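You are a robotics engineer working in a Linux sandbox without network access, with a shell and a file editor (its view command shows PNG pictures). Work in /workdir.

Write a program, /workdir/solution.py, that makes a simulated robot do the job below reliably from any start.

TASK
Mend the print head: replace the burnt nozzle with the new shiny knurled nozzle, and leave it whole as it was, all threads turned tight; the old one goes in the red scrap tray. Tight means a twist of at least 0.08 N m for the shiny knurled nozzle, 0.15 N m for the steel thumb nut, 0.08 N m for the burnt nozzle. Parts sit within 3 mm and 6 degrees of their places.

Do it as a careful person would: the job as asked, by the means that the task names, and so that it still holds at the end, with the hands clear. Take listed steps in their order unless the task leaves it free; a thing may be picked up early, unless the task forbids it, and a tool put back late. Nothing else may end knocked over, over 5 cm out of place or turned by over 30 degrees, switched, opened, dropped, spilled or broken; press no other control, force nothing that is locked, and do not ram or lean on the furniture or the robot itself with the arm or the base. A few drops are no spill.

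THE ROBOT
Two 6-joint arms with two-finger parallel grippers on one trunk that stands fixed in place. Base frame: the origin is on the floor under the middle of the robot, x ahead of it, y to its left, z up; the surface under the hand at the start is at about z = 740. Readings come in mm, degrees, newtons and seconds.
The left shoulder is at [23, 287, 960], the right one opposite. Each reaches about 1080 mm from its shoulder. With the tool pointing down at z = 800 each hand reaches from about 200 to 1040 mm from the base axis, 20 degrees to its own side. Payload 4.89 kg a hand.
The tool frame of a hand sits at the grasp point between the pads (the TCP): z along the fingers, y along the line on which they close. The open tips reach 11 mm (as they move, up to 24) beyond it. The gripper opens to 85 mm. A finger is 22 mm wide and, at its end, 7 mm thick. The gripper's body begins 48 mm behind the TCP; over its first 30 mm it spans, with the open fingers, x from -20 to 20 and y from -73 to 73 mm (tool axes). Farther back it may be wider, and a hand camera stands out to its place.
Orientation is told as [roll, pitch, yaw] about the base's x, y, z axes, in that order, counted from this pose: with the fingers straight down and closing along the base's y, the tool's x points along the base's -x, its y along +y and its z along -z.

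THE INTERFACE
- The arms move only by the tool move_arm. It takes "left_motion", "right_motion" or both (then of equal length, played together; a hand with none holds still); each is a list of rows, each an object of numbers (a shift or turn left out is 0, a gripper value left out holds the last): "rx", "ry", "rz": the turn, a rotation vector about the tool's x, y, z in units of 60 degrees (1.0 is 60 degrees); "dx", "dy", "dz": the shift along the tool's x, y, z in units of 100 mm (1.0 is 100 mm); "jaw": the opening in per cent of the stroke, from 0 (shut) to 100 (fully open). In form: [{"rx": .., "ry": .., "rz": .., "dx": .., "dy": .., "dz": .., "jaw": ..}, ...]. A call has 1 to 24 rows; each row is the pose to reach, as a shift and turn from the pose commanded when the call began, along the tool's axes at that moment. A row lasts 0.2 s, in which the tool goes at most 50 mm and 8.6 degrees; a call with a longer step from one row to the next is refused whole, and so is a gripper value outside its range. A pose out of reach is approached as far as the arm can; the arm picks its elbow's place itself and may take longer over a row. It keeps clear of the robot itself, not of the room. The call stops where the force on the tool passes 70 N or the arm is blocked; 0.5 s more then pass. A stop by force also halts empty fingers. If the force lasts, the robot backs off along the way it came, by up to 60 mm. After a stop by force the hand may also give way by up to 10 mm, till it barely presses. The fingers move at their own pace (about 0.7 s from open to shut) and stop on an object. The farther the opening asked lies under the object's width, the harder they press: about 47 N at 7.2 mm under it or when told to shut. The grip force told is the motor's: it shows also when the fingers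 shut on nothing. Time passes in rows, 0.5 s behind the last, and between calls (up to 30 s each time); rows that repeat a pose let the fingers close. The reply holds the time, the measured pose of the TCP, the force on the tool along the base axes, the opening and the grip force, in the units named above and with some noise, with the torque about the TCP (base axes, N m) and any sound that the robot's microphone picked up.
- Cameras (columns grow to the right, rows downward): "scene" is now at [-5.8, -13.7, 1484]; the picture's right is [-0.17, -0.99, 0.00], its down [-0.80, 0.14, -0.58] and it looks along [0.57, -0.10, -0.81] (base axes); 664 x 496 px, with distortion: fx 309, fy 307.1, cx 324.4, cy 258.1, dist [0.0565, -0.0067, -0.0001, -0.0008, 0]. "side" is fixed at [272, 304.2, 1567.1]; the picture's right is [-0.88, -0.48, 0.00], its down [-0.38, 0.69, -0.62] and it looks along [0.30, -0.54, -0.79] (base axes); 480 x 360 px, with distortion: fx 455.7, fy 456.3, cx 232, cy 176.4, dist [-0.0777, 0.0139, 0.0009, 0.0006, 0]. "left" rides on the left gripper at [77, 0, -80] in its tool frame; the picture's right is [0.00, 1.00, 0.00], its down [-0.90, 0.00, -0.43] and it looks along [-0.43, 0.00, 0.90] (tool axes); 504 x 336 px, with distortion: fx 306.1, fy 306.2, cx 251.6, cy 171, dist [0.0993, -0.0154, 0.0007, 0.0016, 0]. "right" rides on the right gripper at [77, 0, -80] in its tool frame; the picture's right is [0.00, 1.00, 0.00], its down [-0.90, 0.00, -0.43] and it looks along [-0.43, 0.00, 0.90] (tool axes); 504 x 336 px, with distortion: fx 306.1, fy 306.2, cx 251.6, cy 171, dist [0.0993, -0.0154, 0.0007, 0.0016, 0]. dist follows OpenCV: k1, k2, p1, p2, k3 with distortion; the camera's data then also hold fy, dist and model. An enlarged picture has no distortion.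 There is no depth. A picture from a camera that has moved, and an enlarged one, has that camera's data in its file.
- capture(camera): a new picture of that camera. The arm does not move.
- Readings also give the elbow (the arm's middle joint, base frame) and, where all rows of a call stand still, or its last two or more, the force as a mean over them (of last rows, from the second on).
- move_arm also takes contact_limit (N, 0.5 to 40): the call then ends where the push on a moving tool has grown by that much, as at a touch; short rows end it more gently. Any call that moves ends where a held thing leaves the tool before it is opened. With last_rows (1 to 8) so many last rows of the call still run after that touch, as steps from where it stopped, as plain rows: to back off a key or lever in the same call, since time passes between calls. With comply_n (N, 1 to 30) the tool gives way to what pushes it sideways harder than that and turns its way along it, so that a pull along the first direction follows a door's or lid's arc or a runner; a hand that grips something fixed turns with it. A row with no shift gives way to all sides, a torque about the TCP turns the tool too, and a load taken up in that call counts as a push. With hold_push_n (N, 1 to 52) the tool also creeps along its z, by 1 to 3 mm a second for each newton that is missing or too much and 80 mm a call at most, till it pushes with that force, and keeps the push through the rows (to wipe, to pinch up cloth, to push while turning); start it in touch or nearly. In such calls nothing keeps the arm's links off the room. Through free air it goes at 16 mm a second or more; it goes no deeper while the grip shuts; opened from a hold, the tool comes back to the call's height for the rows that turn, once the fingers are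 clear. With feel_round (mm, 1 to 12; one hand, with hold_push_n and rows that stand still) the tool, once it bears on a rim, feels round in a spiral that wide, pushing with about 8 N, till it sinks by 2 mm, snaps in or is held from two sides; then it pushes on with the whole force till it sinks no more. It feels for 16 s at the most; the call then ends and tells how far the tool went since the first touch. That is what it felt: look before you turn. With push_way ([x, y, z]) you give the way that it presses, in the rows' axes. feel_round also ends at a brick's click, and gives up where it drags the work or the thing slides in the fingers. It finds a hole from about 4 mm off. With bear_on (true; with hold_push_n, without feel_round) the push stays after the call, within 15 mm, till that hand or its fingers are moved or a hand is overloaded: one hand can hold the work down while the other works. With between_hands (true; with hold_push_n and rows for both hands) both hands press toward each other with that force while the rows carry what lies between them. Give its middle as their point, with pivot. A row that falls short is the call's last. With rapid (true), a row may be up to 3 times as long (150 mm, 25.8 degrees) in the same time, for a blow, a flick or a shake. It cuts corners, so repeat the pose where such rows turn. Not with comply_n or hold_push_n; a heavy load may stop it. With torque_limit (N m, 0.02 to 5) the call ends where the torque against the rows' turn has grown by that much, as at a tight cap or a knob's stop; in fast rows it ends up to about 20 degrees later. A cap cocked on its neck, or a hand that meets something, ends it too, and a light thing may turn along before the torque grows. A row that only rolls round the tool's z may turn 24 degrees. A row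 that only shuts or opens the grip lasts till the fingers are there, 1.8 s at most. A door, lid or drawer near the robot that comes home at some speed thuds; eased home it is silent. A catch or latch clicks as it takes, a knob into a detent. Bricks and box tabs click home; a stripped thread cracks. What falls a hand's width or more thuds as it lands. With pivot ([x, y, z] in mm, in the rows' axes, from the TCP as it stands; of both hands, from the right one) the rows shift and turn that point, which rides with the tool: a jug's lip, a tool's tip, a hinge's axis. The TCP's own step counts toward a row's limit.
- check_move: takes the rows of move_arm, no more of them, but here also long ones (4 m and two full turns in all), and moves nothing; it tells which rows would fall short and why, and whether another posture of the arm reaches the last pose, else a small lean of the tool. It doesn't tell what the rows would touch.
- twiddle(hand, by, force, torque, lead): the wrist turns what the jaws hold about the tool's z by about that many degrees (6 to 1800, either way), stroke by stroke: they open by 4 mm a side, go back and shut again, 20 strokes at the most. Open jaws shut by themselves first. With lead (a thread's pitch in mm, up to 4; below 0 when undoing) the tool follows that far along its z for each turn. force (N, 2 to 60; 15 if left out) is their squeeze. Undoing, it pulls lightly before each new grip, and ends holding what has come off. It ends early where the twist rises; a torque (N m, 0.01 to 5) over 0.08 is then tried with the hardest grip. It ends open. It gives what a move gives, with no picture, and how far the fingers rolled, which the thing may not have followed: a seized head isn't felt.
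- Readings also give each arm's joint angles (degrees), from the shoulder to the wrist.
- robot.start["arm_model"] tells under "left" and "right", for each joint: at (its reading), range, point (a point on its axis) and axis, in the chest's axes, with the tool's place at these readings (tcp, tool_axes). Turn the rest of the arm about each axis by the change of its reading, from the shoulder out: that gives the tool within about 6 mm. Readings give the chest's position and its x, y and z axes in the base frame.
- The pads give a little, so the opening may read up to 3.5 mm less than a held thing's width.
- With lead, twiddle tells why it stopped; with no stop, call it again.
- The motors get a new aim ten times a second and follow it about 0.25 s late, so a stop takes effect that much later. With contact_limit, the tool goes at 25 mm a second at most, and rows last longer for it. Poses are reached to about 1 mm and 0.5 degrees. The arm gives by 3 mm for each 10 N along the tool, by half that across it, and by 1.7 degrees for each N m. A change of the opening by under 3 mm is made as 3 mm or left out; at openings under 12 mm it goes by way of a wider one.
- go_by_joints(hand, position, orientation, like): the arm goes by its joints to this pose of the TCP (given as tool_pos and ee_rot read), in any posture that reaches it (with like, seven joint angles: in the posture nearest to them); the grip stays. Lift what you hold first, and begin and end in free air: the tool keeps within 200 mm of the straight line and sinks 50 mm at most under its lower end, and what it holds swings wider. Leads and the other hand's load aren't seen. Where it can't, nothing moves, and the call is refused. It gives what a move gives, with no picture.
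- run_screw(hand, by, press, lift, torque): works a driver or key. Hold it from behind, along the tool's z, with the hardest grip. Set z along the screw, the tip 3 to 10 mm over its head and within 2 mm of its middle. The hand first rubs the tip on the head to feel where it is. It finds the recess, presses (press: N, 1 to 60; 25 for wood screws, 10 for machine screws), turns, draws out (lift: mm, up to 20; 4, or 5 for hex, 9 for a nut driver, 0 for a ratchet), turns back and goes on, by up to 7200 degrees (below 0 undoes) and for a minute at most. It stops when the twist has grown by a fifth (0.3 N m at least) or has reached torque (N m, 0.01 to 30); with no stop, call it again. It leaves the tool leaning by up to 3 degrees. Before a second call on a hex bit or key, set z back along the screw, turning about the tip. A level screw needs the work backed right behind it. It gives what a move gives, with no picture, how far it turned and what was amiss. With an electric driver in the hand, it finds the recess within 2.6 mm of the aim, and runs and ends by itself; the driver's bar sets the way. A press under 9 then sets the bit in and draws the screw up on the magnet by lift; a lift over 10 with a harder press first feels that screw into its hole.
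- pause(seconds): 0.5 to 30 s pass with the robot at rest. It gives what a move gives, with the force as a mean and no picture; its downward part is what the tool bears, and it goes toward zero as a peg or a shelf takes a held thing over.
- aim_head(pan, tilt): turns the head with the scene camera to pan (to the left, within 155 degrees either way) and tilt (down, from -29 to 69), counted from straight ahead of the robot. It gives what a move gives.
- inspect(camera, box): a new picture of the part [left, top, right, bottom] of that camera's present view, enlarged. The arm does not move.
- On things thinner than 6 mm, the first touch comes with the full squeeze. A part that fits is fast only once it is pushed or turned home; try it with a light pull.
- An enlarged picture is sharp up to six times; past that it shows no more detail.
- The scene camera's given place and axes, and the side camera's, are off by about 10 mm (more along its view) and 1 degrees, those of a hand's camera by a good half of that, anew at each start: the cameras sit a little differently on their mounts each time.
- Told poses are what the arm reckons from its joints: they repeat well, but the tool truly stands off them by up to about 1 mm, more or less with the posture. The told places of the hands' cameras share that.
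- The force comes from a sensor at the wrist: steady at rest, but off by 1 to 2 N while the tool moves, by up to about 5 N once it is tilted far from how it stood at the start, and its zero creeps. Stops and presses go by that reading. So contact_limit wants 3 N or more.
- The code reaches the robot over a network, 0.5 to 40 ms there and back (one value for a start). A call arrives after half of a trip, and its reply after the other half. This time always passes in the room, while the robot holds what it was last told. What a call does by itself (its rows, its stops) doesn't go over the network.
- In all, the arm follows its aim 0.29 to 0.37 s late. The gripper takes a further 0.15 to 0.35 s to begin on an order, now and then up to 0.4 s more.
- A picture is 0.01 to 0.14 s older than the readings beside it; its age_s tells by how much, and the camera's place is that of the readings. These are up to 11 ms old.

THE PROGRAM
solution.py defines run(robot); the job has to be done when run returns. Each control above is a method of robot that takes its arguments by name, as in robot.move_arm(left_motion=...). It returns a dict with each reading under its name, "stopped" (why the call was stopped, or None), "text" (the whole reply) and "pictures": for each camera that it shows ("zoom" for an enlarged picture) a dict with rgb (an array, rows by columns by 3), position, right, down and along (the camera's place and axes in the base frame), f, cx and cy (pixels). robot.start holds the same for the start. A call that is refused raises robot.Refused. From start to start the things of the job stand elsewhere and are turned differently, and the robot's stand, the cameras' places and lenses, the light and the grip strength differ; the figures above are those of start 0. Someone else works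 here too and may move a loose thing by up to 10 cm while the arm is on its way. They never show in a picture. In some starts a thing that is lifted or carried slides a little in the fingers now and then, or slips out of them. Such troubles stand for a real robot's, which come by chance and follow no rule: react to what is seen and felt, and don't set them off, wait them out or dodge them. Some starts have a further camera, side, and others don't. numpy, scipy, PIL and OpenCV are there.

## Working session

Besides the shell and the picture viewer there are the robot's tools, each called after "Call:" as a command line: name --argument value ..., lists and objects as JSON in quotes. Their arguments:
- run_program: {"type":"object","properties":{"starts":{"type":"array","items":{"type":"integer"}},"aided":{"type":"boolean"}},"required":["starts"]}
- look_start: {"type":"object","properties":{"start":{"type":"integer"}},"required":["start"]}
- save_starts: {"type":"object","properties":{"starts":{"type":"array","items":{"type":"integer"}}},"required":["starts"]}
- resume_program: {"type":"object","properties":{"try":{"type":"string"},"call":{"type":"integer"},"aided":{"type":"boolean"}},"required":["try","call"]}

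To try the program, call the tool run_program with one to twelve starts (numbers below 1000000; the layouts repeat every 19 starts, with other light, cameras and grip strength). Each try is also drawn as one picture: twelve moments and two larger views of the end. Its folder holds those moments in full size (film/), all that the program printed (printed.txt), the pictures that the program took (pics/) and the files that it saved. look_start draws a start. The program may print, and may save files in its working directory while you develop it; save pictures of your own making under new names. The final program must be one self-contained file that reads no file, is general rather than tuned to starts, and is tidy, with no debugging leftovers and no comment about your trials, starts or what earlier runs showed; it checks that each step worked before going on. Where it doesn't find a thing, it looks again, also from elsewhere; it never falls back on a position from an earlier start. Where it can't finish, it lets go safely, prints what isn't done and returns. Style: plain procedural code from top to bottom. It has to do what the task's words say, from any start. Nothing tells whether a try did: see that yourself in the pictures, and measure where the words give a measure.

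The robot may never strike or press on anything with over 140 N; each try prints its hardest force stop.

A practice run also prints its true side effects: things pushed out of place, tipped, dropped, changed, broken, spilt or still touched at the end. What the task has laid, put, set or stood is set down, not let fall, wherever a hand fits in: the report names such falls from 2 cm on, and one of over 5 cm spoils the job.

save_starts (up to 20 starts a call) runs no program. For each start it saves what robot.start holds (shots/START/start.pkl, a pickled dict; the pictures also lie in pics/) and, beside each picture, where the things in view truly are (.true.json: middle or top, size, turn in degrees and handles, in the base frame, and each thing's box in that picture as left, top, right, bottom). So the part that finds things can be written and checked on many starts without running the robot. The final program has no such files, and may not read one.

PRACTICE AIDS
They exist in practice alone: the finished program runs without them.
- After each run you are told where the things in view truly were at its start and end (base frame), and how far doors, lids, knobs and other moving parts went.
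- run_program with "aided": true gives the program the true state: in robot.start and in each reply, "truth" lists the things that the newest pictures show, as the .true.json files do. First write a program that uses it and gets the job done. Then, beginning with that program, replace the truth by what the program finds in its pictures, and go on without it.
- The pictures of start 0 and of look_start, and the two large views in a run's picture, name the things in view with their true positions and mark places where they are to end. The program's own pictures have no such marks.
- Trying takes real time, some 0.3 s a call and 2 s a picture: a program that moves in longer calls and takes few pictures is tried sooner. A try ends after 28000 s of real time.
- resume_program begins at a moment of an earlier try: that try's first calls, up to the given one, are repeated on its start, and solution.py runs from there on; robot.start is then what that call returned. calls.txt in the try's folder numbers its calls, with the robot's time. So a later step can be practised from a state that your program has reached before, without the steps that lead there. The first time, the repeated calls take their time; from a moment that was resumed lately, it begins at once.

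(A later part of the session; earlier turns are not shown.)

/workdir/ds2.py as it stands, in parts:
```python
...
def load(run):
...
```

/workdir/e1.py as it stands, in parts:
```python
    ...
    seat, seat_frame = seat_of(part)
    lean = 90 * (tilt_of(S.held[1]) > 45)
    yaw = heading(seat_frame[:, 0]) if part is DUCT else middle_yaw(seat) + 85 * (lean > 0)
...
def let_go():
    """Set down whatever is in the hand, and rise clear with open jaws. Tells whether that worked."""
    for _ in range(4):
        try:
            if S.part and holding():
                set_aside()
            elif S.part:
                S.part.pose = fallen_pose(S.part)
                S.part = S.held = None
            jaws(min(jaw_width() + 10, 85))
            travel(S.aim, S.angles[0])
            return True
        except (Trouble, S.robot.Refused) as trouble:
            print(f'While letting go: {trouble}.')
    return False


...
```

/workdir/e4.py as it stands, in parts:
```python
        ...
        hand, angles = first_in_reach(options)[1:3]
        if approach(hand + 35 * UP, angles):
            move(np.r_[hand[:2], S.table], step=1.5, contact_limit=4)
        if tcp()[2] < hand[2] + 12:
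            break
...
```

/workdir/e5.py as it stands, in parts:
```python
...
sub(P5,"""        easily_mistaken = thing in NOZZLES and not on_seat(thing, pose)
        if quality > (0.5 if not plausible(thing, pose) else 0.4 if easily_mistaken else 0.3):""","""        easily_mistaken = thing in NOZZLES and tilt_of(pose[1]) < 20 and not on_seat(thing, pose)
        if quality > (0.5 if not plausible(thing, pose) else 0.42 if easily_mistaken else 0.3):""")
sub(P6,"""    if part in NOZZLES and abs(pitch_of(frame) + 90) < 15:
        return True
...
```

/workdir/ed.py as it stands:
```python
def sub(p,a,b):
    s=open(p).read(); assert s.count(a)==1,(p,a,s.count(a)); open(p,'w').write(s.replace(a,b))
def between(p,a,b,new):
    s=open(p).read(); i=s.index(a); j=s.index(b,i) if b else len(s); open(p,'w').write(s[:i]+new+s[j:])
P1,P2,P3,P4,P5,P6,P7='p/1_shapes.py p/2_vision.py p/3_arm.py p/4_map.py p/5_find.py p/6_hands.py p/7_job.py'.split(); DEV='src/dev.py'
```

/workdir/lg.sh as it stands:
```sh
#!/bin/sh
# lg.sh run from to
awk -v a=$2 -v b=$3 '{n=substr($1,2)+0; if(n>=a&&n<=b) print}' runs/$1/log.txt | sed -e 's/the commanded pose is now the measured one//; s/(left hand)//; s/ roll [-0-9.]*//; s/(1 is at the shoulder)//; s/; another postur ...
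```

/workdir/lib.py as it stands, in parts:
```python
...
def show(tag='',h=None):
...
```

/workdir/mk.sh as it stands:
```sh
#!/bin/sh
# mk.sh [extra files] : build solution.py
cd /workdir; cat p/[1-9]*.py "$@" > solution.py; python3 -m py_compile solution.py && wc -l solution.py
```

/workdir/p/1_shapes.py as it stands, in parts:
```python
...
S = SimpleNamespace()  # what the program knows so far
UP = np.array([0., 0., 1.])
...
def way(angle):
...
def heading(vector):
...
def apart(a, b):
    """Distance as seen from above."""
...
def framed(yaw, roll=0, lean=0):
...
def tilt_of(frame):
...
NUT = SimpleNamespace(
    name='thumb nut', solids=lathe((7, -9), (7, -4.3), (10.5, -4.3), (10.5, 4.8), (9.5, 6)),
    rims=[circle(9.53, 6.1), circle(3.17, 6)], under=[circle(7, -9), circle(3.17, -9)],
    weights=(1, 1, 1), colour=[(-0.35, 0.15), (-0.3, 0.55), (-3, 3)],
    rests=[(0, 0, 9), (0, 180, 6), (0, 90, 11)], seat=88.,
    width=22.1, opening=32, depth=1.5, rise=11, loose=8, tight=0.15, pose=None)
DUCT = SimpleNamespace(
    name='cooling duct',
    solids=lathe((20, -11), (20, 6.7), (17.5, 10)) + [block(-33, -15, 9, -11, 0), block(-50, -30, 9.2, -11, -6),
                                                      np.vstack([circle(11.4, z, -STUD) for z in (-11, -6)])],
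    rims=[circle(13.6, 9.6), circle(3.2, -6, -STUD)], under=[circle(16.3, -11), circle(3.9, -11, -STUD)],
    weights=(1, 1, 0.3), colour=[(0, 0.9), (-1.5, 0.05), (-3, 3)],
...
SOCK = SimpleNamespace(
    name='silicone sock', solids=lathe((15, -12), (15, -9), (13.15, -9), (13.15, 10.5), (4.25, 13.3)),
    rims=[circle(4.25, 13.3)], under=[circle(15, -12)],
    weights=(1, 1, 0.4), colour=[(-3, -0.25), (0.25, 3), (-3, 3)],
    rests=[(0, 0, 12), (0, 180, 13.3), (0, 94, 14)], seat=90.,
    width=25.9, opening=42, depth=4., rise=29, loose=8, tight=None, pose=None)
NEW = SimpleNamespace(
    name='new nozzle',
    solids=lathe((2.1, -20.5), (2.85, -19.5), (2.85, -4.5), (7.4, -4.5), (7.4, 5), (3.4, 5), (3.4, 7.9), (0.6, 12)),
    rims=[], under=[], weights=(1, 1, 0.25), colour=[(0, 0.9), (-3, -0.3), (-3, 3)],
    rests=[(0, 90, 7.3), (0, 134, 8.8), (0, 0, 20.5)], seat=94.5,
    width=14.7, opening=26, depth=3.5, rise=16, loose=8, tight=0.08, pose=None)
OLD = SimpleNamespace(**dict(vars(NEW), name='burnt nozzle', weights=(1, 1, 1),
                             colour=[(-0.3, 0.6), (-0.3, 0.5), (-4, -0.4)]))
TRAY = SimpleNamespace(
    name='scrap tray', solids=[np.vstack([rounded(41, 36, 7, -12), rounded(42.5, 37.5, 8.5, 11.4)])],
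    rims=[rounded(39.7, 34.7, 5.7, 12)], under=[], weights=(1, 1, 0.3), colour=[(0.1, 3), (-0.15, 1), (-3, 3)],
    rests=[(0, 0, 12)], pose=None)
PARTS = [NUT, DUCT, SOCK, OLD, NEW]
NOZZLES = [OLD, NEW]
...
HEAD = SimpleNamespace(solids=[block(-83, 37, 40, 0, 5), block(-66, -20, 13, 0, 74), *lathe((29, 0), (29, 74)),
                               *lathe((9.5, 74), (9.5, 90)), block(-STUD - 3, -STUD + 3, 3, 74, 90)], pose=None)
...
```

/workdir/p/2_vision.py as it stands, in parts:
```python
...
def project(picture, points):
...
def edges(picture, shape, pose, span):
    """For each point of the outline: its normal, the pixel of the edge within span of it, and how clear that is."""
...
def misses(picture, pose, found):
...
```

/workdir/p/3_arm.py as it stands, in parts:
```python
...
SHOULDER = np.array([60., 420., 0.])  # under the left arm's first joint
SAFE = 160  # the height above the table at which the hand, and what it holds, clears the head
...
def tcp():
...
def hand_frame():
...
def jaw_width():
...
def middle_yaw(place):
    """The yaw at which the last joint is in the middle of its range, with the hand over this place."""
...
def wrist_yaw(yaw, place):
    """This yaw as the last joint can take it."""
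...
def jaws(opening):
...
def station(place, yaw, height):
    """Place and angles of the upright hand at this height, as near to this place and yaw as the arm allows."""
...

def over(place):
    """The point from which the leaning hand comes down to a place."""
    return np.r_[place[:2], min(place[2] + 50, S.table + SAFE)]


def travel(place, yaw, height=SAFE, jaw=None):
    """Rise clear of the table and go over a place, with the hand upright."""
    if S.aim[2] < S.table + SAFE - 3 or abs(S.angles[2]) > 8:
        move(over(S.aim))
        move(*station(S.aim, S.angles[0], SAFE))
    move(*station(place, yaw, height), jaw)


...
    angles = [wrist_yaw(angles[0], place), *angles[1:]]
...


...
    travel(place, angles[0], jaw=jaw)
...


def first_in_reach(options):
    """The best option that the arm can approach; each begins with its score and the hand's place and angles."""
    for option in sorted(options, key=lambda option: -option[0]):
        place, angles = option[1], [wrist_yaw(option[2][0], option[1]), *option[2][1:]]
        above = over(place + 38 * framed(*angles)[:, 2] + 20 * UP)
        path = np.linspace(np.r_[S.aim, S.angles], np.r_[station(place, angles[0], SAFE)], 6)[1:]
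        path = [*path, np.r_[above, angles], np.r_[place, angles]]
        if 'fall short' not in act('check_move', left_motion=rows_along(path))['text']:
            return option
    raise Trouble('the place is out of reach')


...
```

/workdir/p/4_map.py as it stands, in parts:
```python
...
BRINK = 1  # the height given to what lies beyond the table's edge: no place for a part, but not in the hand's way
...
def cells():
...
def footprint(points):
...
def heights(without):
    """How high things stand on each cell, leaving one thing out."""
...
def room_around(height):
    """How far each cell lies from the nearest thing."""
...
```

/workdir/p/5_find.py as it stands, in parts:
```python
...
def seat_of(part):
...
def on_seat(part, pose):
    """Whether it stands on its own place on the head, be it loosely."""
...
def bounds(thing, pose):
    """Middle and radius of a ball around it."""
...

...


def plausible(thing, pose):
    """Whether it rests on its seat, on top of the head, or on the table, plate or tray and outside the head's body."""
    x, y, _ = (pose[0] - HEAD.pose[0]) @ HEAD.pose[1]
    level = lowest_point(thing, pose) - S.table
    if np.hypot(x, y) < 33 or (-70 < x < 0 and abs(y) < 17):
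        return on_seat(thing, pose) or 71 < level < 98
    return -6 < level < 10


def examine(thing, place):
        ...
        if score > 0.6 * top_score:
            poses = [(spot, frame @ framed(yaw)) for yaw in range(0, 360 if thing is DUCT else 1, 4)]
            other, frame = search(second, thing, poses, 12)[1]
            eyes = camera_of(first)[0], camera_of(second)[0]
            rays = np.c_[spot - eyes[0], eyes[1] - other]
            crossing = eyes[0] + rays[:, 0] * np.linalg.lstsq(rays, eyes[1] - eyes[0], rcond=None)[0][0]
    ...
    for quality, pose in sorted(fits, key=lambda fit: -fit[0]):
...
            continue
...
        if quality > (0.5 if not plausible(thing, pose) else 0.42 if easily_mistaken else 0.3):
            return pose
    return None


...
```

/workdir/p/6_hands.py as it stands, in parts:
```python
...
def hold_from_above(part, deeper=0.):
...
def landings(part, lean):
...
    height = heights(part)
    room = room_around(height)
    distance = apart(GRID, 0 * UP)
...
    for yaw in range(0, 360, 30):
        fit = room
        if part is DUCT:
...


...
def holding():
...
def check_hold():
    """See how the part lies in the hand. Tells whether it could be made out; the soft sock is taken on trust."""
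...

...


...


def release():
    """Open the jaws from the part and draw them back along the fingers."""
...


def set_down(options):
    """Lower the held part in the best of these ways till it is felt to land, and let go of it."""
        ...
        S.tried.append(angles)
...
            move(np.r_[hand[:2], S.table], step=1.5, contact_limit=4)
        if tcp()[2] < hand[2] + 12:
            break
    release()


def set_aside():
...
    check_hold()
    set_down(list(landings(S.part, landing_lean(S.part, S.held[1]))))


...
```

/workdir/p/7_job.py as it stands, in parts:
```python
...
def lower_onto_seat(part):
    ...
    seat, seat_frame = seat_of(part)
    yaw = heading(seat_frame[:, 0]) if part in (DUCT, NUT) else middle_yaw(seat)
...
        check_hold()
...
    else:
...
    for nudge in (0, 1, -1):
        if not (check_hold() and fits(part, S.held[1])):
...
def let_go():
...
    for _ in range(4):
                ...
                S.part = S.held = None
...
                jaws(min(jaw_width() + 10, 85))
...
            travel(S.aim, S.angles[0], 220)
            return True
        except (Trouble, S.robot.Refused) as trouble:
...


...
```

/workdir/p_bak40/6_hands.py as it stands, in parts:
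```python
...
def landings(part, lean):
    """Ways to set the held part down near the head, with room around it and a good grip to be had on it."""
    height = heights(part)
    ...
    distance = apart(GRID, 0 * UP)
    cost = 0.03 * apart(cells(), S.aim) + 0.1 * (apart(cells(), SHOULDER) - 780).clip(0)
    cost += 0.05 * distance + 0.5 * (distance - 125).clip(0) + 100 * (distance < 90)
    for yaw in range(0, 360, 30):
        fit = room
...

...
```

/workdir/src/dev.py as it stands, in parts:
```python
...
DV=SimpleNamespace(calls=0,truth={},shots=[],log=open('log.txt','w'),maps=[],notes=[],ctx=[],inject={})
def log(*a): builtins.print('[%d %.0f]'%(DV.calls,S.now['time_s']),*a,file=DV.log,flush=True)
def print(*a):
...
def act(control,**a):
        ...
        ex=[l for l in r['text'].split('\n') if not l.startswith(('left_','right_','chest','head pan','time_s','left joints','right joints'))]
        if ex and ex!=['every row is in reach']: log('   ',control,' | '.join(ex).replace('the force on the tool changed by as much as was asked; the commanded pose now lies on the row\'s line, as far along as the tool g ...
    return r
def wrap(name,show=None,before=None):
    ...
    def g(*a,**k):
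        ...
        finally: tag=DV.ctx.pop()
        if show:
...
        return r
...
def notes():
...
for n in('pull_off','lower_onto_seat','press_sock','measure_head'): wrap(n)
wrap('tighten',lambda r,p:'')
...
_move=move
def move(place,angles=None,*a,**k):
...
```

```bash
cd /workdir && python3 - <<'E'
from ed import *
if 'def come_down' not in open(P3).read():
    between(P3,"def over(place):","def first_in_reach",'''def over(place):
    """The point from which the leaning hand comes down to a place."""
    return np.r_[place[:2], min(place[2] + 50, S.table + SAFE)]


def travel(place, yaw, height=SAFE, jaw=None):
    """Rise clear of the table and go over a place, with the hand upright."""
    if S.aim[2] < S.table + SAFE - 3 or abs(S.angles[2]) > 8:
        move(over(S.aim))
        move(*station(S.aim, S.angles[0], SAFE))
    move(*station(place, yaw, height), jaw)


def come_down(place, angles):
    """Lean the hand that stands over a place and lower it there. Tells whether the way was free."""
    leaning = np.r_[place[:2], min(over(place)[2], S.aim[2])]
    angles = [wrist_yaw(angles[0], place), *angles[1:]]
    return not (move(leaning, angles, contact_limit=15) or move(place, contact_limit=15))


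def approach(place, angles, jaw):
    travel(place, angles[0], jaw=jaw)
    return come_down(place, angles)


''')
    sub(P5,'''def plausible(thing, pose):''','''def edged_all_round(thing, picture, pose):
    """How well the worse four of the outline's eight sectors lie on edges."""
    found = edges(picture, thing, pose, 0.7)
    good = found[3] * (np.abs(misses(picture, pose, found)) < 0.45)
    sector = (heading((found[2] - project(picture, bounds(thing, pose)[0])).T) // 45 % 8).astype(int)
    return np.sort(np.bincount(sector, good, 8) / np.bincount(sector, minlength=8).clip(1))[:4].mean()


def plausible(thing, pose):''')
    sub(P5,'''        easily_mistaken = thing in NOZZLES and tilt_of(pose[1]) < 20 and not on_seat(thing, pose)
        if quality > (0.5 if not plausible(thing, pose) else 0.42 if easily_mistaken else 0.3):
''','''        small = thing in (NUT, OLD, NEW) and not on_seat(thing, pose)
        if small and np.mean([edged_all_round(thing, picture, pose) for picture in (first, second)]) < 0.18:
            continue
        easily_mistaken = small and thing is not NUT and tilt_of(pose[1]) < 20
        if quality > (0.5 if not plausible(thing, pose) else 0.42 if easily_mistaken else 0.3):
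''')
    sub(P6,'''    """Ways to set the held part down near the head, with room around it and a good grip to be had on it."""''','''    """Ways to set the held part down near its seat and away from the table's edge, with room for a good grip on it."""''')
    sub(P6,'''    cost = 0.03 * apart(cells(), S.aim) + 0.1 * (apart(cells(), SHOULDER) - 780).clip(0)
    cost += 0.05 * distance + 0.5 * (distance - 125).clip(0) + 100 * (distance < 90)
''','''    cost = 0.03 * apart(cells(), S.aim) + (0.15 if part is NUT else 0.05) * apart(cells(), seat_of(part)[0])
    cost += 0.1 * (apart(cells(), SHOULDER) - 780).clip(0) + 0.1 * (130 - room_around(height == BRINK)).clip(0)
    cost += 0.5 * (distance - 125).clip(0) + 100 * (distance < 90)
''')
    sub(P6,'''def release():''','''def free_height(start, goal):
    """How high the upright hand, however it is turned, has to be to take the held part from one place to another."""
    distance = room_around(footprint(np.array([start, goal])))
    underside = np.interp(distance, [32, 39, 46, 57, 78, 113], [-24, -5, 4, 13, 32, 58], right=np.inf)
    radius = np.linalg.norm(np.vstack(S.part.solids), axis=1).max()
    underside[distance < radius + 16] = min(S.held[0][2] - radius, -24)
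    return min((heights(S.part).clip(25) - underside).max() + 6, SAFE)


def carry(place, yaw, lowest=0):
    """Take the held part over a place, no higher than need be, and turn it at the lower end of its way."""
    here, there = free_height(S.aim, S.aim), max(free_height(place, place), lowest)
    between = max(free_height(S.aim, place), there)
    start, before = station(S.aim, S.angles[0], 0)[0], [S.angles[0], 0, 0]
    goal, after = station(place, yaw, 0)
    midway = after if here < there else before
    for spot, angles in ((np.r_[S.aim[:2], max(S.aim[2], S.table + here)], S.angles),
                         (start + here * UP, before), (start + here * UP, midway), (start + between * UP, midway),
                         (goal + between * UP, midway), (goal + there * UP, midway), (goal + there * UP, after)):
        if np.linalg.norm(np.r_[spot - S.aim, angles - S.angles]) > 3:
            move(spot, angles, step=25)


def release():''')
    sub(P6,'''        if approach(hand + 35 * UP, angles):
            move(np.r_[hand[:2], S.table], step=1.5, contact_limit=4)
''','''        carry(hand, angles[0], hand[2] + 35 - S.table)
        if come_down(hand + 30 * UP, angles):
            move(np.r_[hand[:2], S.table], step=1.5, contact_limit=4)
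''')
    sub(P6,'''    travel(S.aim, S.angles[0])
    check_hold()
    set_down(''','''    carry(S.aim, S.angles[0])
    check_hold()
    set_down(''')
    between(P7,"    lean = 90 * (tilt_of(S.held[1]) > 45)","    for nudge in (0, 1, -1):",'''    yaw = heading(seat_frame[:, 0]) if part in (DUCT, NUT) else middle_yaw(seat)
    if tilt_of(S.held[1]) > 45:  # it lies across the fingers, so the hand has to lie level
        carry(seat + 70 * way(yaw + 85), yaw + 85, SAFE)
        check_hold()
        move(S.aim, S.angles + [0, 0, 90])
        move(np.r_[(seat - framed(*S.angles) @ S.held[0])[:2], S.aim[2]])
    else:
        carry(seat, yaw)
    move(seat + (part.rise + 8) * UP - framed(*S.angles) @ S.held[0])
''')
    sub(P7,'''            jaws(min(jaw_width() + 10, 85))
            travel(S.aim, S.angles[0], 220)
''','''            if holding():
                jaws(min(jaw_width() + 10, 85))
            if tcp()[2] < S.table + 100:
                move(S.aim + 30 * hand_frame()[:, 2], contact_limit=15)
            travel(S.aim, S.angles[0], 220)
''')
    sub(P7,'"""Set down whatever is in the hand, and rise clear with open jaws. Tells whether that worked."""','"""Set down whatever is in the hand and rise clear. Tells whether that worked."""')
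    sub(DEV,"wrap('tighten',lambda r,p:'')","wrap('tighten',lambda r,p:'')\nwrap('free_height',lambda r,a,b:DV.notes.append('h%.0f'%r)); _fh=free_height\nwrap('carry',lambda r,*a:'%s to %s %s'%(S.part.name,(tcp()-HEAD.pose[0]).round(),notes()))")
    sub(DEV,"        if show: log(tag,show(r,*a,**k))","        if show:\n            x=show(r,*a,**k)\n            if x is not None: log(tag,x)")
    sub(DEV,"'w',jaw_width(),'z',tcp()[2])","'w',jaw_width(),'z',tcp()[2],(tcp()-HEAD.pose[0]).round() if 'left the tool' in r['text'] else '')")
E
awk 'length>120{print FILENAME": "FNR": "length}' p/*.py; ./mk.sh src/dev.py; cat > t46.py <<'E'
exec(open("ds2.py").read())
for run in ('039_start62','039_start66','039_start57'):
    D=load(run); m=D['maps'][0]; HEAD.pose=m['head']; S.table=HEAD.pose[0][2]; S.clutter=m['clutter'].astype(float)
    for p in PARTS+[TRAY]: p.pose=None
    for p in (DUCT,SOCK,OLD): p.pose=seat_of(p)
    S.part=NUT; S.held=(hold_from_above(NUT,4.5),np.eye(3)); S.aim=seat_of(NUT)[0]+38*UP; S.angles=np.zeros(3)
    t=time.time(); L=sorted(landings(NUT,0),key=lambda o:-o[0]); t=time.time()-t
    g=L[0][1]; print(run,'%.1fs'%t,[(round(o[0]),(o[1]-HEAD.pose[0])[:2].round().tolist()) for o in L[:4]],free_height(S.aim,S.aim),free_height(g,g),free_height(S.aim,g))
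E
timeout 300 python3 t46.py
```

```text
1429 solution.py
039_start62 0.4s [(46, [30.0, -134.0]), (44, [30.0, -134.0]), (44, [30.0, -134.0]), (35, [86.0, -90.0])] 125.43679550960297 61.77601428408786 125.43679550960297
039_start66 0.4s [(59, [90.0, -66.0]), (55, [14.0, -132.0]), (51, [14.0, -132.0]), (49, [90.0, -22.0])] 125.43679550960297 82.09537656055222 125.43679550960297
039_start57 0.4s [(50, [-4.0, -134.0]), (47, [14.0, -132.0]), (46, [14.0, -132.0]), (40, [92.0, -12.0])] 125.43679550960297 65.78571840643505 125.43679550960297
```

Call:
run_program --starts '[100,102,104,105,107,110]' --aided true

```text
start 100: the program ran to its end; ended at 1357 s after 408 calls; force stops 0; side effects: none; picture: runs/041_start100/film.png
truly, at the start (base frame, mm): cooling duct middle [515.0, 140.0, 824.0], turned -90.0 degrees; shiny knurled nozzle middle [645.0, 116.0, 747.0], turned -91.0 degrees; silicone sock middle [515.0, 163.0, 831.0], turned -90.0 degrees; steel thumb nut middle [515.0, 109.0, 826.0], turned -90.0 degrees; burnt nozzle middle [515.0, 163.0, 831.0], turned -90.0 degrees; red scrap tray top [424.0, 208.0, 744.0], turned -15.0 degrees; sun gear middle [442.0, -80.0, 776.0], turned -90.0 degrees; ring gear middle [560.0, -90.0, 746.0], turned -90.0 degrees; print head leaflet middle [776.0, 78.0, 873.0], turned -91.0 degrees; hand crank middle [440.0, -177.0, 757.0], turned -94.0 degrees; planet gear middle [373.0, -45.0, 751.0], turned -90.0 degrees; planet gear middle [373.0, -120.0, 751.0], turned -79.0 degrees; nozzle stand middle [400.0, 55.0, 752.0], turned -90.0 degrees; gearbox base middle [555.0, -276.0, 769.0], turned -90.0 degrees; planet gear middle [373.0, -195.0, 751.0], turned -68.0 degrees
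truly, at the end (base frame, mm): cooling duct middle [516.0, 141.0, 824.0], turned -90.0 degrees; shiny knurled nozzle middle [515.0, 163.0, 831.0], turned -160.0 degrees; silicone sock middle [515.0, 163.0, 831.0], turned -82.0 degrees; steel thumb nut middle [515.0, 109.0, 826.0], turned -162.0 degrees; burnt nozzle middle [424.0, 208.0, 760.0], turned 30.0 degrees; red scrap tray top [424.0, 208.0, 744.0], turned -15.0 degrees; scrap tray middle [424.0, 208.0, 752.0], turned -15.0 degrees; nozzle stand middle [400.0, 55.0, 752.0], turned -90.0 degrees; planet gear middle [373.0, -45.0, 751.0], turned -90.0 degrees; sun gear middle [442.0, -80.0, 776.0], turned -90.0 degrees; brass thumb nut middle [445.0, -475.0, 748.0], turned 90.0 degrees; skate bearing middle [370.0, -433.0, 755.0], turned -90.0 degrees; bearing stand middle [370.0, -460.0, 748.0], turned -90.0 degrees; brass thumb nut middle [445.0, -415.0, 748.0], turned 90.0 degrees; skate bearing middle [370.0, -379.0, 755.0], turned -90.0 degrees; ring gear middle [560.0, -90.0, 746.0], turned -90.0 degrees

start 102: the program ran to its end; ended at 1266 s after 344 calls; force stops 0; side effects: none; picture: runs/041_start102/film.png
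truly, at the start (base frame, mm): cooling duct middle [615.0, -60.0, 824.0], turned -90.0 degrees; shiny knurled nozzle middle [671.0, -171.0, 747.0], turned -101.0 degrees; silicone sock middle [615.0, -37.0, 831.0], turned -90.0 degrees; steel thumb nut middle [615.0, -91.0, 826.0], turned -90.0 degrees; red scrap tray top [712.0, -43.0, 744.0], turned -103.0 degrees; gearbox base middle [655.0, -476.0, 769.0], turned -90.0 degrees; hand crank middle [540.0, -377.0, 757.0], turned -94.0 degrees; gearbox leaflet middle [879.0, -565.0, 873.0], turned -90.0 degrees; ring gear middle [660.0, -290.0, 746.0], turned -90.0 degrees; sun gear middle [542.0, -280.0, 776.0], turned -90.0 degrees; shaft cap middle [540.0, -550.0, 747.0], turned 90.0 degrees; planet gear middle [473.0, -395.0, 751.0], turned -68.0 degrees; planet gear middle [473.0, -320.0, 751.0], turned -79.0 degrees; scrap tray middle [712.0, -43.0, 752.0], turned -103.0 degrees; brass thumb nut middle [545.0, -615.0, 748.0], turned 90.0 degrees; skate bearing middle [470.0, -579.0, 755.0], turned -90.0 degrees
truly, at the end (base frame, mm): cooling duct middle [615.0, -60.0, 824.0], turned -90.0 degrees; shiny knurled nozzle middle [615.0, -37.0, 831.0], turned 62.0 degrees; silicone sock middle [615.0, -37.0, 831.0], turned -104.0 degrees; steel thumb nut middle [615.0, -91.0, 826.0], turned 19.0 degrees; burnt nozzle middle [713.0, -44.0, 761.0], turned -87.0 degrees; red scrap tray top [712.0, -43.0, 744.0], turned -103.0 degrees; scrap tray middle [712.0, -43.0, 752.0], turned -103.0 degrees; print head leaflet middle [884.0, -117.0, 873.0], turned -90.0 degrees; nozzle stand middle [500.0, -145.0, 752.0], turned -90.0 degrees; ring gear middle [660.0, -290.0, 746.0], turned -90.0 degrees; sun gear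 middle [542.0, -280.0, 776.0], turned -90.0 degrees; skate bearing middle [470.0, -579.0, 755.0], turned -90.0 degrees; skate bearing middle [470.0, -633.0, 755.0], turned -90.0 degrees; planet gear middle [473.0, -245.0, 751.0], turned -90.0 degrees; bearing stand middle [470.0, -660.0, 748.0], turned -90.0 degrees; shaft cap middle [540.0, -550.0, 747.0], turned 90.0 degrees
[256] Could not put on the cooling duct: stopped in row 2 (left hand): the held thing left the tool; the commanded pose is now the measured one.

start 104: the program ran to its end; ended at 1239 s after 365 calls; force stops 0; side effects: none; picture: runs/041_start104/film.png
truly, at the start (base frame, mm): cooling duct middle [465.0, 40.0, 824.0], turned -90.0 degrees; shiny knurled nozzle middle [408.0, -47.0, 747.0], turned -177.0 degrees; silicone sock middle [465.0, 63.0, 831.0], turned -90.0 degrees; steel thumb nut middle [465.0, 9.0, 826.0], turned -90.0 degrees; red scrap tray top [341.0, 75.0, 744.0], turned -90.0 degrees; ring gear middle [510.0, -190.0, 746.0], turned -90.0 degrees; sun gear middle [392.0, -180.0, 776.0], turned -90.0 degrees; print head leaflet middle [730.0, -24.0, 873.0], turned -86.0 degrees; hand crank middle [390.0, -277.0, 757.0], turned -94.0 degrees; planet gear middle [323.0, -145.0, 751.0], turned -90.0 degrees; planet gear middle [323.0, -220.0, 751.0], turned -79.0 degrees; nozzle stand middle [350.0, -45.0, 752.0], turned -90.0 degrees; gearbox base middle [505.0, -376.0, 769.0], turned -90.0 degrees; planet gear middle [323.0, -295.0, 751.0], turned -68.0 degrees; gearbox leaflet middle [729.0, -465.0, 873.0], turned -90.0 degrees; scrap tray middle [341.0, 75.0, 752.0], turned -90.0 degrees
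truly, at the end (base frame, mm): cooling duct middle [465.0, 41.0, 824.0], turned -90.0 degrees; shiny knurled nozzle middle [465.0, 63.0, 831.0], turned 51.0 degrees; silicone sock middle [465.0, 63.0, 831.0], turned 59.0 degrees; steel thumb nut middle [465.0, 9.0, 826.0], turned 126.0 degrees; burnt nozzle middle [341.0, 75.0, 761.0], turned -45.0 degrees; red scrap tray top [341.0, 75.0, 744.0], turned -90.0 degrees; scrap tray middle [341.0, 75.0, 752.0], turned -90.0 degrees; nozzle stand middle [350.0, -45.0, 752.0], turned -90.0 degrees; planet gear middle [323.0, -145.0, 751.0], turned -90.0 degrees; sun gear middle [392.0, -180.0, 776.0], turned -90.0 degrees; brass thumb nut middle [395.0, -575.0, 748.0], turned 90.0 degrees; brass thumb nut middle [395.0, -515.0, 748.0], turned 90.0 degrees; skate bearing middle [320.0, -533.0, 755.0], turned -90.0 degrees; planet gear middle [323.0, -220.0, 751.0], turned -79.0 degrees; skate bearing middle [320.0, -479.0, 755.0], turned -90.0 degrees; three-armed cover middle [509.0, -577.0, 751.0], turned -82.0 degrees
[65] Could not take off the thumb nut: stopped in row 3 (left hand): the held thing left the tool; the commanded pose is now the measured one.
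[211] Could not press on the silicone sock: the silicone sock is no longer where it was.
[279] Could not put on the cooling duct: stopped in row 2 (left hand): the held thing left the tool; the commanded pose is now the measured one.

start 105: the program ran to its end; ended at 1180 s after 331 calls; force stops 0; side effects: none; picture: runs/041_start105/film.png
truly, at the start (base frame, mm): cooling duct middle [665.0, 90.0, 824.0], turned -90.0 degrees; shiny knurled nozzle middle [616.0, 206.0, 747.0], turned -2.0 degrees; silicone sock middle [665.0, 113.0, 831.0], turned -90.0 degrees; steel thumb nut middle [665.0, 59.0, 826.0], turned -90.0 degrees; burnt nozzle middle [665.0, 113.0, 831.0], turned -90.0 degrees; red scrap tray top [532.0, 123.0, 744.0], turned 75.0 degrees; sun gear middle [592.0, -130.0, 776.0], turned -90.0 degrees; planet gear middle [523.0, -95.0, 751.0], turned -90.0 degrees; planet gear middle [523.0, -170.0, 751.0], turned -79.0 degrees; nozzle stand middle [550.0, 5.0, 752.0], turned -90.0 degrees; hand crank middle [590.0, -227.0, 757.0], turned -94.0 degrees; planet gear middle [523.0, -245.0, 751.0], turned -68.0 degrees; ring gear middle [710.0, -140.0, 746.0], turned -90.0 degrees; scrap tray middle [532.0, 123.0, 752.0], turned 75.0 degrees; gearbox base middle [705.0, -326.0, 769.0], turned -90.0 degrees
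truly, at the end (base frame, mm): cooling duct middle [665.0, 91.0, 824.0], turned -90.0 degrees; shiny knurled nozzle middle [665.0, 113.0, 831.0], turned 69.0 degrees; silicone sock middle [665.0, 113.0, 831.0], turned -90.0 degrees; steel thumb nut middle [665.0, 59.0, 826.0], turned -14.0 degrees; burnt nozzle middle [532.0, 123.0, 761.0], turned 75.0 degrees; red scrap tray top [532.0, 123.0, 744.0], turned 75.0 degrees; scrap tray middle [532.0, 123.0, 752.0], turned 75.0 degrees; nozzle stand middle [550.0, 5.0, 752.0], turned -90.0 degrees; planet gear middle [523.0, -95.0, 751.0], turned -90.0 degrees; sun gear middle [592.0, -130.0, 776.0], turned -90.0 degrees; planet gear middle [523.0, -170.0, 751.0], turned -79.0 degrees; skate bearing middle [520.0, -483.0, 755.0], turned -90.0 degrees; bearing stand middle [520.0, -510.0, 748.0], turned -90.0 degrees; ring gear middle [710.0, -140.0, 746.0], turned -90.0 degrees; skate bearing middle [520.0, -429.0, 755.0], turned -90.0 degrees; brass thumb nut middle [595.0, -525.0, 748.0], turned 90.0 degrees

start 107: the program ran to its end; ended at 1179 s after 315 calls; force stops 0; side effects: none; picture: runs/041_start107/film.png
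truly, at the start (base frame, mm): cooling duct middle [515.0, 40.0, 824.0], turned -90.0 degrees; shiny knurled nozzle middle [422.0, 93.0, 747.0], turned -91.0 degrees; silicone sock middle [515.0, 63.0, 831.0], turned -90.0 degrees; steel thumb nut middle [515.0, 9.0, 826.0], turned -90.0 degrees; burnt nozzle middle [515.0, 63.0, 831.0], turned -90.0 degrees; red scrap tray top [613.0, -4.0, 744.0], turned 5.0 degrees; ring gear middle [560.0, -190.0, 746.0], turned -90.0 degrees; gearbox base middle [555.0, -376.0, 769.0], turned -90.0 degrees; sun gear middle [442.0, -180.0, 776.0], turned -90.0 degrees; gearbox leaflet middle [779.0, -465.0, 873.0], turned -90.0 degrees; hand crank middle [440.0, -277.0, 757.0], turned -94.0 degrees; print head leaflet middle [779.0, -15.0, 873.0], turned -90.0 degrees; planet gear middle [373.0, -295.0, 751.0], turned -68.0 degrees; planet gear middle [373.0, -220.0, 751.0], turned -79.0 degrees; shaft cap middle [440.0, -450.0, 747.0], turned 90.0 degrees; scrap tray middle [613.0, -4.0, 752.0], turned 5.0 degrees
truly, at the end (base frame, mm): cooling duct middle [515.0, 41.0, 824.0], turned -90.0 degrees; shiny knurled nozzle middle [515.0, 63.0, 831.0], turned 68.0 degrees; silicone sock middle [515.0, 63.0, 831.0], turned -138.0 degrees; steel thumb nut middle [515.0, 9.0, 826.0], turned 34.0 degrees; burnt nozzle middle [613.0, -4.0, 761.0], turned -49.0 degrees; red scrap tray top [613.0, -4.0, 744.0], turned 6.0 degrees; print head leaflet middle [779.0, -15.0, 873.0], turned -90.0 degrees; scrap tray middle [613.0, -4.0, 752.0], turned 6.0 degrees; ring gear middle [560.0, -190.0, 746.0], turned -90.0 degrees; nozzle stand middle [400.0, -45.0, 752.0], turned -90.0 degrees; sun gear middle [442.0, -180.0, 776.0],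 turned -90.0 degrees; skate bearing middle [370.0, -533.0, 755.0], turned -90.0 degrees; planet gear middle [373.0, -145.0, 751.0], turned -90.0 degrees; brass thumb nut middle [445.0, -575.0, 748.0], turned 90.0 degrees; skate bearing middle [370.0, -479.0, 755.0], turned -90.0 degrees; brass thumb nut middle [445.0, -515.0, 748.0], turned 90.0 degrees
[64] Could not take off the thumb nut: stopped in row 4 (left hand): the held thing left the tool; the commanded pose is now the measured one.

start 110: the program ran to its end; ended at 1160 s after 322 calls; force stops 0; side effects: none; picture: runs/041_start110/film.png
truly, at the start (base frame, mm): cooling duct middle [565.0, -10.0, 824.0], turned -90.0 degrees; shiny knurled nozzle middle [664.0, 5.0, 747.0], turned 112.0 degrees; silicone sock middle [565.0, 13.0, 831.0], turned -90.0 degrees; steel thumb nut middle [565.0, -41.0, 826.0], turned -90.0 degrees; burnt nozzle middle [565.0, 13.0, 831.0], turned -90.0 degrees; red scrap tray top [462.0, 48.0, 744.0], turned -132.0 degrees; sun gear middle [492.0, -230.0, 776.0], turned -90.0 degrees; ring gear middle [610.0, -240.0, 746.0], turned -90.0 degrees; hand crank middle [490.0, -327.0, 757.0], turned -94.0 degrees; planet gear middle [423.0, -270.0, 751.0], turned -79.0 degrees; planet gear middle [423.0, -195.0, 751.0], turned -90.0 degrees; planet gear middle [423.0, -345.0, 751.0], turned -68.0 degrees; scrap tray middle [462.0, 48.0, 752.0], turned -132.0 degrees; gearbox base middle [605.0, -426.0, 769.0], turned -90.0 degrees; nozzle stand middle [450.0, -95.0, 752.0], turned -90.0 degrees; print head leaflet middle [825.0, -77.0, 873.0], turned -91.0 degrees
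truly, at the end (base frame, mm): cooling duct middle [564.0, -9.0, 824.0], turned -89.0 degrees; shiny knurled nozzle middle [565.0, 13.0, 831.0], turned 59.0 degrees; silicone sock middle [565.0, 13.0, 831.0], turned -91.0 degrees; steel thumb nut middle [565.0, -41.0, 826.0], turned -108.0 degrees; burnt nozzle middle [461.0, 49.0, 760.0], turned 60.0 degrees; red scrap tray top [462.0, 48.0, 744.0], turned -132.0 degrees; scrap tray middle [462.0, 48.0, 752.0], turned -132.0 degrees; nozzle stand middle [450.0, -95.0, 752.0], turned -90.0 degrees; planet gear middle [423.0, -195.0, 751.0], turned -90.0 degrees; sun gear middle [492.0, -230.0, 776.0], turned -90.0 degrees; skate bearing middle [420.0, -583.0, 755.0], turned -90.0 degrees; skate bearing middle [420.0, -529.0, 755.0], turned -90.0 degrees; bearing stand middle [420.0, -610.0, 748.0], turned -90.0 degrees; brass thumb nut middle [495.0, -565.0, 748.0], turned 90.0 degrees; brass thumb nut middle [495.0, -625.0, 748.0], turned 90.0 degrees; shaft cap middle [490.0, -500.0, 747.0], turned 90.0 degrees
```

```bash
cd /workdir; ./lg.sh 041_start104 50 100 200; echo ....; ./lg.sh 041_start104 262 365 200; echo =====; ./lg.sh 041_start107 55 85 200; echo ====; grep "carry\|release" runs/041_start100/log.txt | cut -c1-120
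```

```text
[53 153] twiddle fingers rolled: -870.0 | strokes: 6 F [0.6, -0.3, 0.0] M 0.0 w 32.3 z 854.2 
[55 228] twiddle fingers rolled: -900.0 | strokes: 6 F [0.5, -0.1, 0.1] M 0.0 w 32.8 z 854.6 
[57 274] twiddle fingers rolled: -540.0 | strokes: 4 | stopped: it has come off its thread and is still held F [0.7, 0.1, -0.4] M -0.01 w 22.1 z 860.7 
[60 276] carry nut to [0. -54. 125.] q[h125 h125 h125]
[61 276] check_hold True [-0.02 0.13 -22.39] pitch 0.8 yaw 0.0 w 22.1 gf 53 q[0.62 0.62] err [0.05 0.31 -0.49] tt 0
[62 276] first_in_reach score 60.9 hand [90.26 -66.17 31.43] angles [120. 0. -0.76] 
[65 280] move_arm heard: thud | stopped in row 3 : the held thing left the tool; F [0.7, 0.0, 0.0] M 0.02 w 0.0 z 810.5 [91. -66. 70.]
[65 280] >>> Could not take off the nut: stopped in row 3 : the held thing left the tool; .
[73 294] examine:nut [91. -66. 0.] -> [90.18 -65.44 8.73] tilt 2.9 az -38 yaw 20.7 q[h130 h65 h130 0.53 0.28 0.25] err [-0.09 0.71 0.23] tt 0
[73 294] >>> Done: take off the nut.
[80 309] carry duct to [0. 0. 160.] q[h160 h160 h160]
[81 309] check_hold True [0. -0. -17.1] pitch -1.3 yaw -0.3 w 40.0 gf 52 q[0.56 0.56] err [-0.41 0.27 0.02] tt 0
[82 309] first_in_reach score 59.9 hand [80.39 80. 28.16] angles [0. 0. 1.31] 
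[85 317] carry duct to [80. 80. 137.] q[h160 h137 h160]
[89 327] move_arm stopped in row 3 : touch F [0.0, -0.3, 0.9] M 0.01 w 40.0 z 768.5 
[89 327] release duct low 0.3 at [79.89 80.07 -73.59]
[97 345] examine:duct [57. 80. 0.] -> [79.97 79.93 12. ] tilt 2.2 az 90 yaw -0.9 q[0.45 0.32] err [-0.93 0.38 1.48] tt 0
[97 345] >>> Done: take off the duct.
....
[263 882] examine:sock [0. 0. 78.] -> [-0.11 0.03 90.26] tilt 0.0 az -1 yaw 9.1 q[0.75 0.41] err [-0.31 0.13 -0.09] tt 0
[263 882] >>> Done: press on the sock.
[268 899] examine:duct [57. 80. 0.] -> [79.94 80.21 12.22] tilt 3.0 az 92 yaw -1.0 q[0.45 0.32] err [-0.96 0.7 1.66] tt 0
[269 899] first_in_reach score 14.9 hand [79.94 80.21 29.32] angles [-1.04 0. 0. ] [-0. -0. -17.1] pitch -0.2 yaw 0.0 gap 24.1
[274 914] still_there:duct True q[0.53] err [-1.02 0.4 1.66] tt 0
[279 922] move_arm stopped in row 2 : the held thing left the tool; F [0.2, -0.1, -0.2] M 0.0 w 26.4 z 804.0 [80. 80. 64.]
[279 922] >>> Could not put on the duct: stopped in row 2 : the held thing left the tool; .
[287 939] examine:duct [57. 80. 0.] -> [81.99 75.11 12.93] tilt 5.1 az 104 yaw -9.0 q[0.46 0.31] err [-0.61 -0.3 1.65] tt 0
[288 939] first_in_reach score 15.1 hand [81.99 75.11 30.03] angles [-9.12 0. 0. ] [-0. -0. -17.1] pitch -2.0 yaw 0.2 gap 24.0
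[293 954] still_there:duct True q[0.49] err [-1.22 -0.13 1.65] tt 0
[298 962] pick_up:duct [-0.15 -0. -17.17] pitch -2.0 yaw 0.2 w 40.0 q[] err [-1.71 -0.3 0.75] tt 0
[301 969] carry duct to [1. -1. 160.] q[h160 h160 h160]
[303 970] check_hold True [-0.15 -0. -17.17] pitch -1.5 yaw 0.6 w 40.0 gf 52 q[0.56 0.57] err [-1.49 -0.07 0.82] tt 0
[305 976] move_arm stopped in row 20 : touch F [0.5, -0.3, 0.2] M 0.02 w 40.0 z 844.4 
[305 976] release duct low 75.9 at [0.16 -0.11 2.23]
[313 992] examine:duct [0. -23. 74.] -> [-0.19 0.39 86.2 ] tilt 0.7 az 46 yaw 90.4 q[0.46 0.31] err [-0.25 -0.21 1.9 ] tt 0
[313 992] >>> Done: put on the duct.
[317 1003] examine:nut [90. -65. -1.] -> [89.5 -65.78 9.4 ] tilt 3.0 az -1 yaw 4.8 q[0.54 0.28 0.25] err [-0.78 0.33 0.91] tt 0
[318 1003] first_in_reach score 14.8 hand [89.5 -65.78 27.3 ] angles [40. 0. 0.] [-0. -0. -17.89] pitch 2.2 yaw -35.2 gap 13.2
[322 1015] still_there:nut True q[0.55] err [-0.58 0.1 0.91] tt 0
[327 1022] pick_up:nut [0.15 -0. -18.1 ] pitch 2.2 yaw -35.2 w 22.1 q[] err [-0.7 -0.19 0.91] tt 0
[330 1028] carry nut to [1. -54. 126.] q[h63 h126 h126]
[332 1029] check_hold True [0.15 0. -18.1 ] pitch 1.5 yaw -35.0 w 22.1 gf 53 q[0.67 0.66] err [-0.02 0.39 1. ] tt 1
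[334 1032] move_arm stopped in row 7 : touch F [0.3, -0.3, 0.4] M 0.02 w 22.1 z 853.0 
[334 1032] release nut low 85.7 at [-0.06 -0.45 6.9 ]
[342 1106] twiddle fingers rolled: 1050.0 | strokes: 7 F [0.1, -0.2, 0.1] M 0.01 w 32.3 z 855.5 
[343 1167] twiddle fingers rolled: 900.0 | strokes: 6 F [0.7, 0.0, 0.1] M 0.01 w 32.3 z 854.0 
[344 1201] twiddle fingers rolled: 203.0 | strokes: 4 | stopped: the twist at the wrist rose to the torque asked for F [0.1, 0.2, -0.2] M 0.0 w 33.3 z 854.4 
[347 1205] proof 0.31 21.1
[348 1206] tighten:nut 
[354 1215] examine:nut [0. -54. 79.] -> [-0.01 -54.21 87.77] tilt 2.7 az 101 yaw 2.1 q[0.52 0.36 0.36] err [-0.2 -0.18 0.27] tt 0
[354 1215] >>> Done: screw on the nut.
[359 1227] examine:burnt nozzle [-124. 12. 4.] -> [-123.81 12.16 24.17] tilt 1.1 az 63 yaw -11.6 q[0.30 0.62] err [-0.05 0.19 -1.08] tt 0
[364 1238] examine:scrap tray [-124. 12. -1.] -> [-124.11 12. 12.28] tilt 0.4 az -19 yaw 89.9 q[0.60] err [-0.32 0.1 -0.02] tt 0
[364 1238] >>> Done: see that the burnt nozzle lies in the scrap tray.
=====
[55 224] twiddle fingers rolled: -720.0 | strokes: 5 F [0.3, 0.5, -0.9] M 0.0 w 32.7 z 852.9 
[57 286] twiddle fingers rolled: -720.0 | strokes: 5 | stopped: it has come off its thread and is still held F [0.0, 0.5, -0.4] M -0.01 w 21.9 z 857.8 
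[60 289] carry nut to [0. -54. 126.] q[h125 h125 h125]
[61 289] check_hold True [-0. -0. -17.89] pitch 1.1 yaw 0.1 w 21.9 gf 56 q[0.66 0.66] err [-0.04 -0.03 1.41] tt 0
[62 289] first_in_reach score 48.1 hand [-4.18 -134.31 26.9 ] angles [60. 0. -1.13] 
[64 293] move_arm stopped in row 4 : the held thing left the tool; F [0.0, 0.5, -0.4] M 0.01 w 0.0 z 805.7 [-4. -134. 66.]
[64 293] >>> Could not take off the nut: stopped in row 4 : the held thing left the tool; .
[73 308] examine:nut [-4. -134. 0.] -> [-3.7 -133.08 9.41] tilt 3.4 az -79 yaw -15.7 q[h125 h66 h125 0.55 0.32 0.23] err [0.28 -0. 1.12] tt 0
[73 308] >>> Done: take off the nut.
[80 326] carry duct to [-0. 0. 160.] q[h160 h160 h160]
[81 326] check_hold True [0. -0. -17.1] pitch -1.4 yaw 0.1 w 40.0 gf 55 q[0.60 0.60] err [-0.31 0.2 -0.2 ] tt 0
[82 326] first_in_reach score 60.3 hand [76.41 80. 28.12] angles [0. 0. 1.37] 
[84 332] carry duct to [76. 80. 160.] q[h160 h160 h160]
====
[61 306] carry thumb nut to [  1. -55. 126.] q[h125 h125 h125]
[66 312] carry thumb nut to [ 86. -90.  76.] q[h124 h76 h124]
[69 320] release thumb nut low 1.0 at [ 85.98 -35.41 -77.92]
[84 348] carry cooling duct to [ -0.   0. 160.] q[h160 h160 h160]
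[89 357] carry cooling duct to [ 68.  90. 120.] q[h160 h119 h160]
[92 366] release cooling duct low 0.5 at [ 68.12  90.74 -73.4 ]
[106 399] carry silicone sock to [ -1.  -0. 151.] q[h151 h151 h151]
[110 404] carry silicone sock to [90.  5. 87.] q[h151 h87 h151]
[114 413] release silicone sock low -0.1 at [ 90.61   3.75 -78.07]
[144 589] carry burnt nozzle to [-91.  45.  79.] q[h70 h70 h70]
[147 596] release burnt nozzle low 5.3 at [-90.98  44.17 -68.67]
[171 641] carry new nozzle to [114. -69. 146.] q[h147 h147 h147]
[177 646] carry new nozzle to [117. -56. 148.] q[h147 h149 h152]
[180 657] release new nozzle low 1.3 at [121.91 -45.96 -85.78]
[200 692] carry new nozzle to [115. -26. 160.] q[h160 h160 h160]
[205 699] carry new nozzle to [113. -62. 140.] q[h160 h140 h160]
[208 709] release new nozzle low 2.3 at [122.1  -45.83 -71.9 ]
[227 741] carry new nozzle to [133. -47. 160.] q[h160 h160 h160]
[232 750] carry new nozzle to [  36. -139.   69.] q[h160 h69 h160]
[236 758] release new nozzle low -0.9 at [  36.26 -134.6   -88.02]
[259 800] carry new nozzle to [ 23.  66. 160.] q[h69 h83 h134]
[266 810] release new nozzle low 79.5 at [0.08 0.64 5.47]
[305 993] carry silicone sock to [ -0.  -0. 150.] q[h87 h151 h151]
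[308 999] release silicone sock low 79.6 at [ 0.52 -0.41  1.64]
[344 1080] carry cooling duct to [ -0.   0. 160.] q[h160 h160 h160]
[348 1088] release cooling duct low 74.4 at [ 0.53 -0.13  0.61]
[375 1144] carry thumb nut to [ -1. -54. 125.] q[h75 h125 h125]
[379 1148] release thumb nut low 85.6 at [ 0.08 -0.44  6.73]
```

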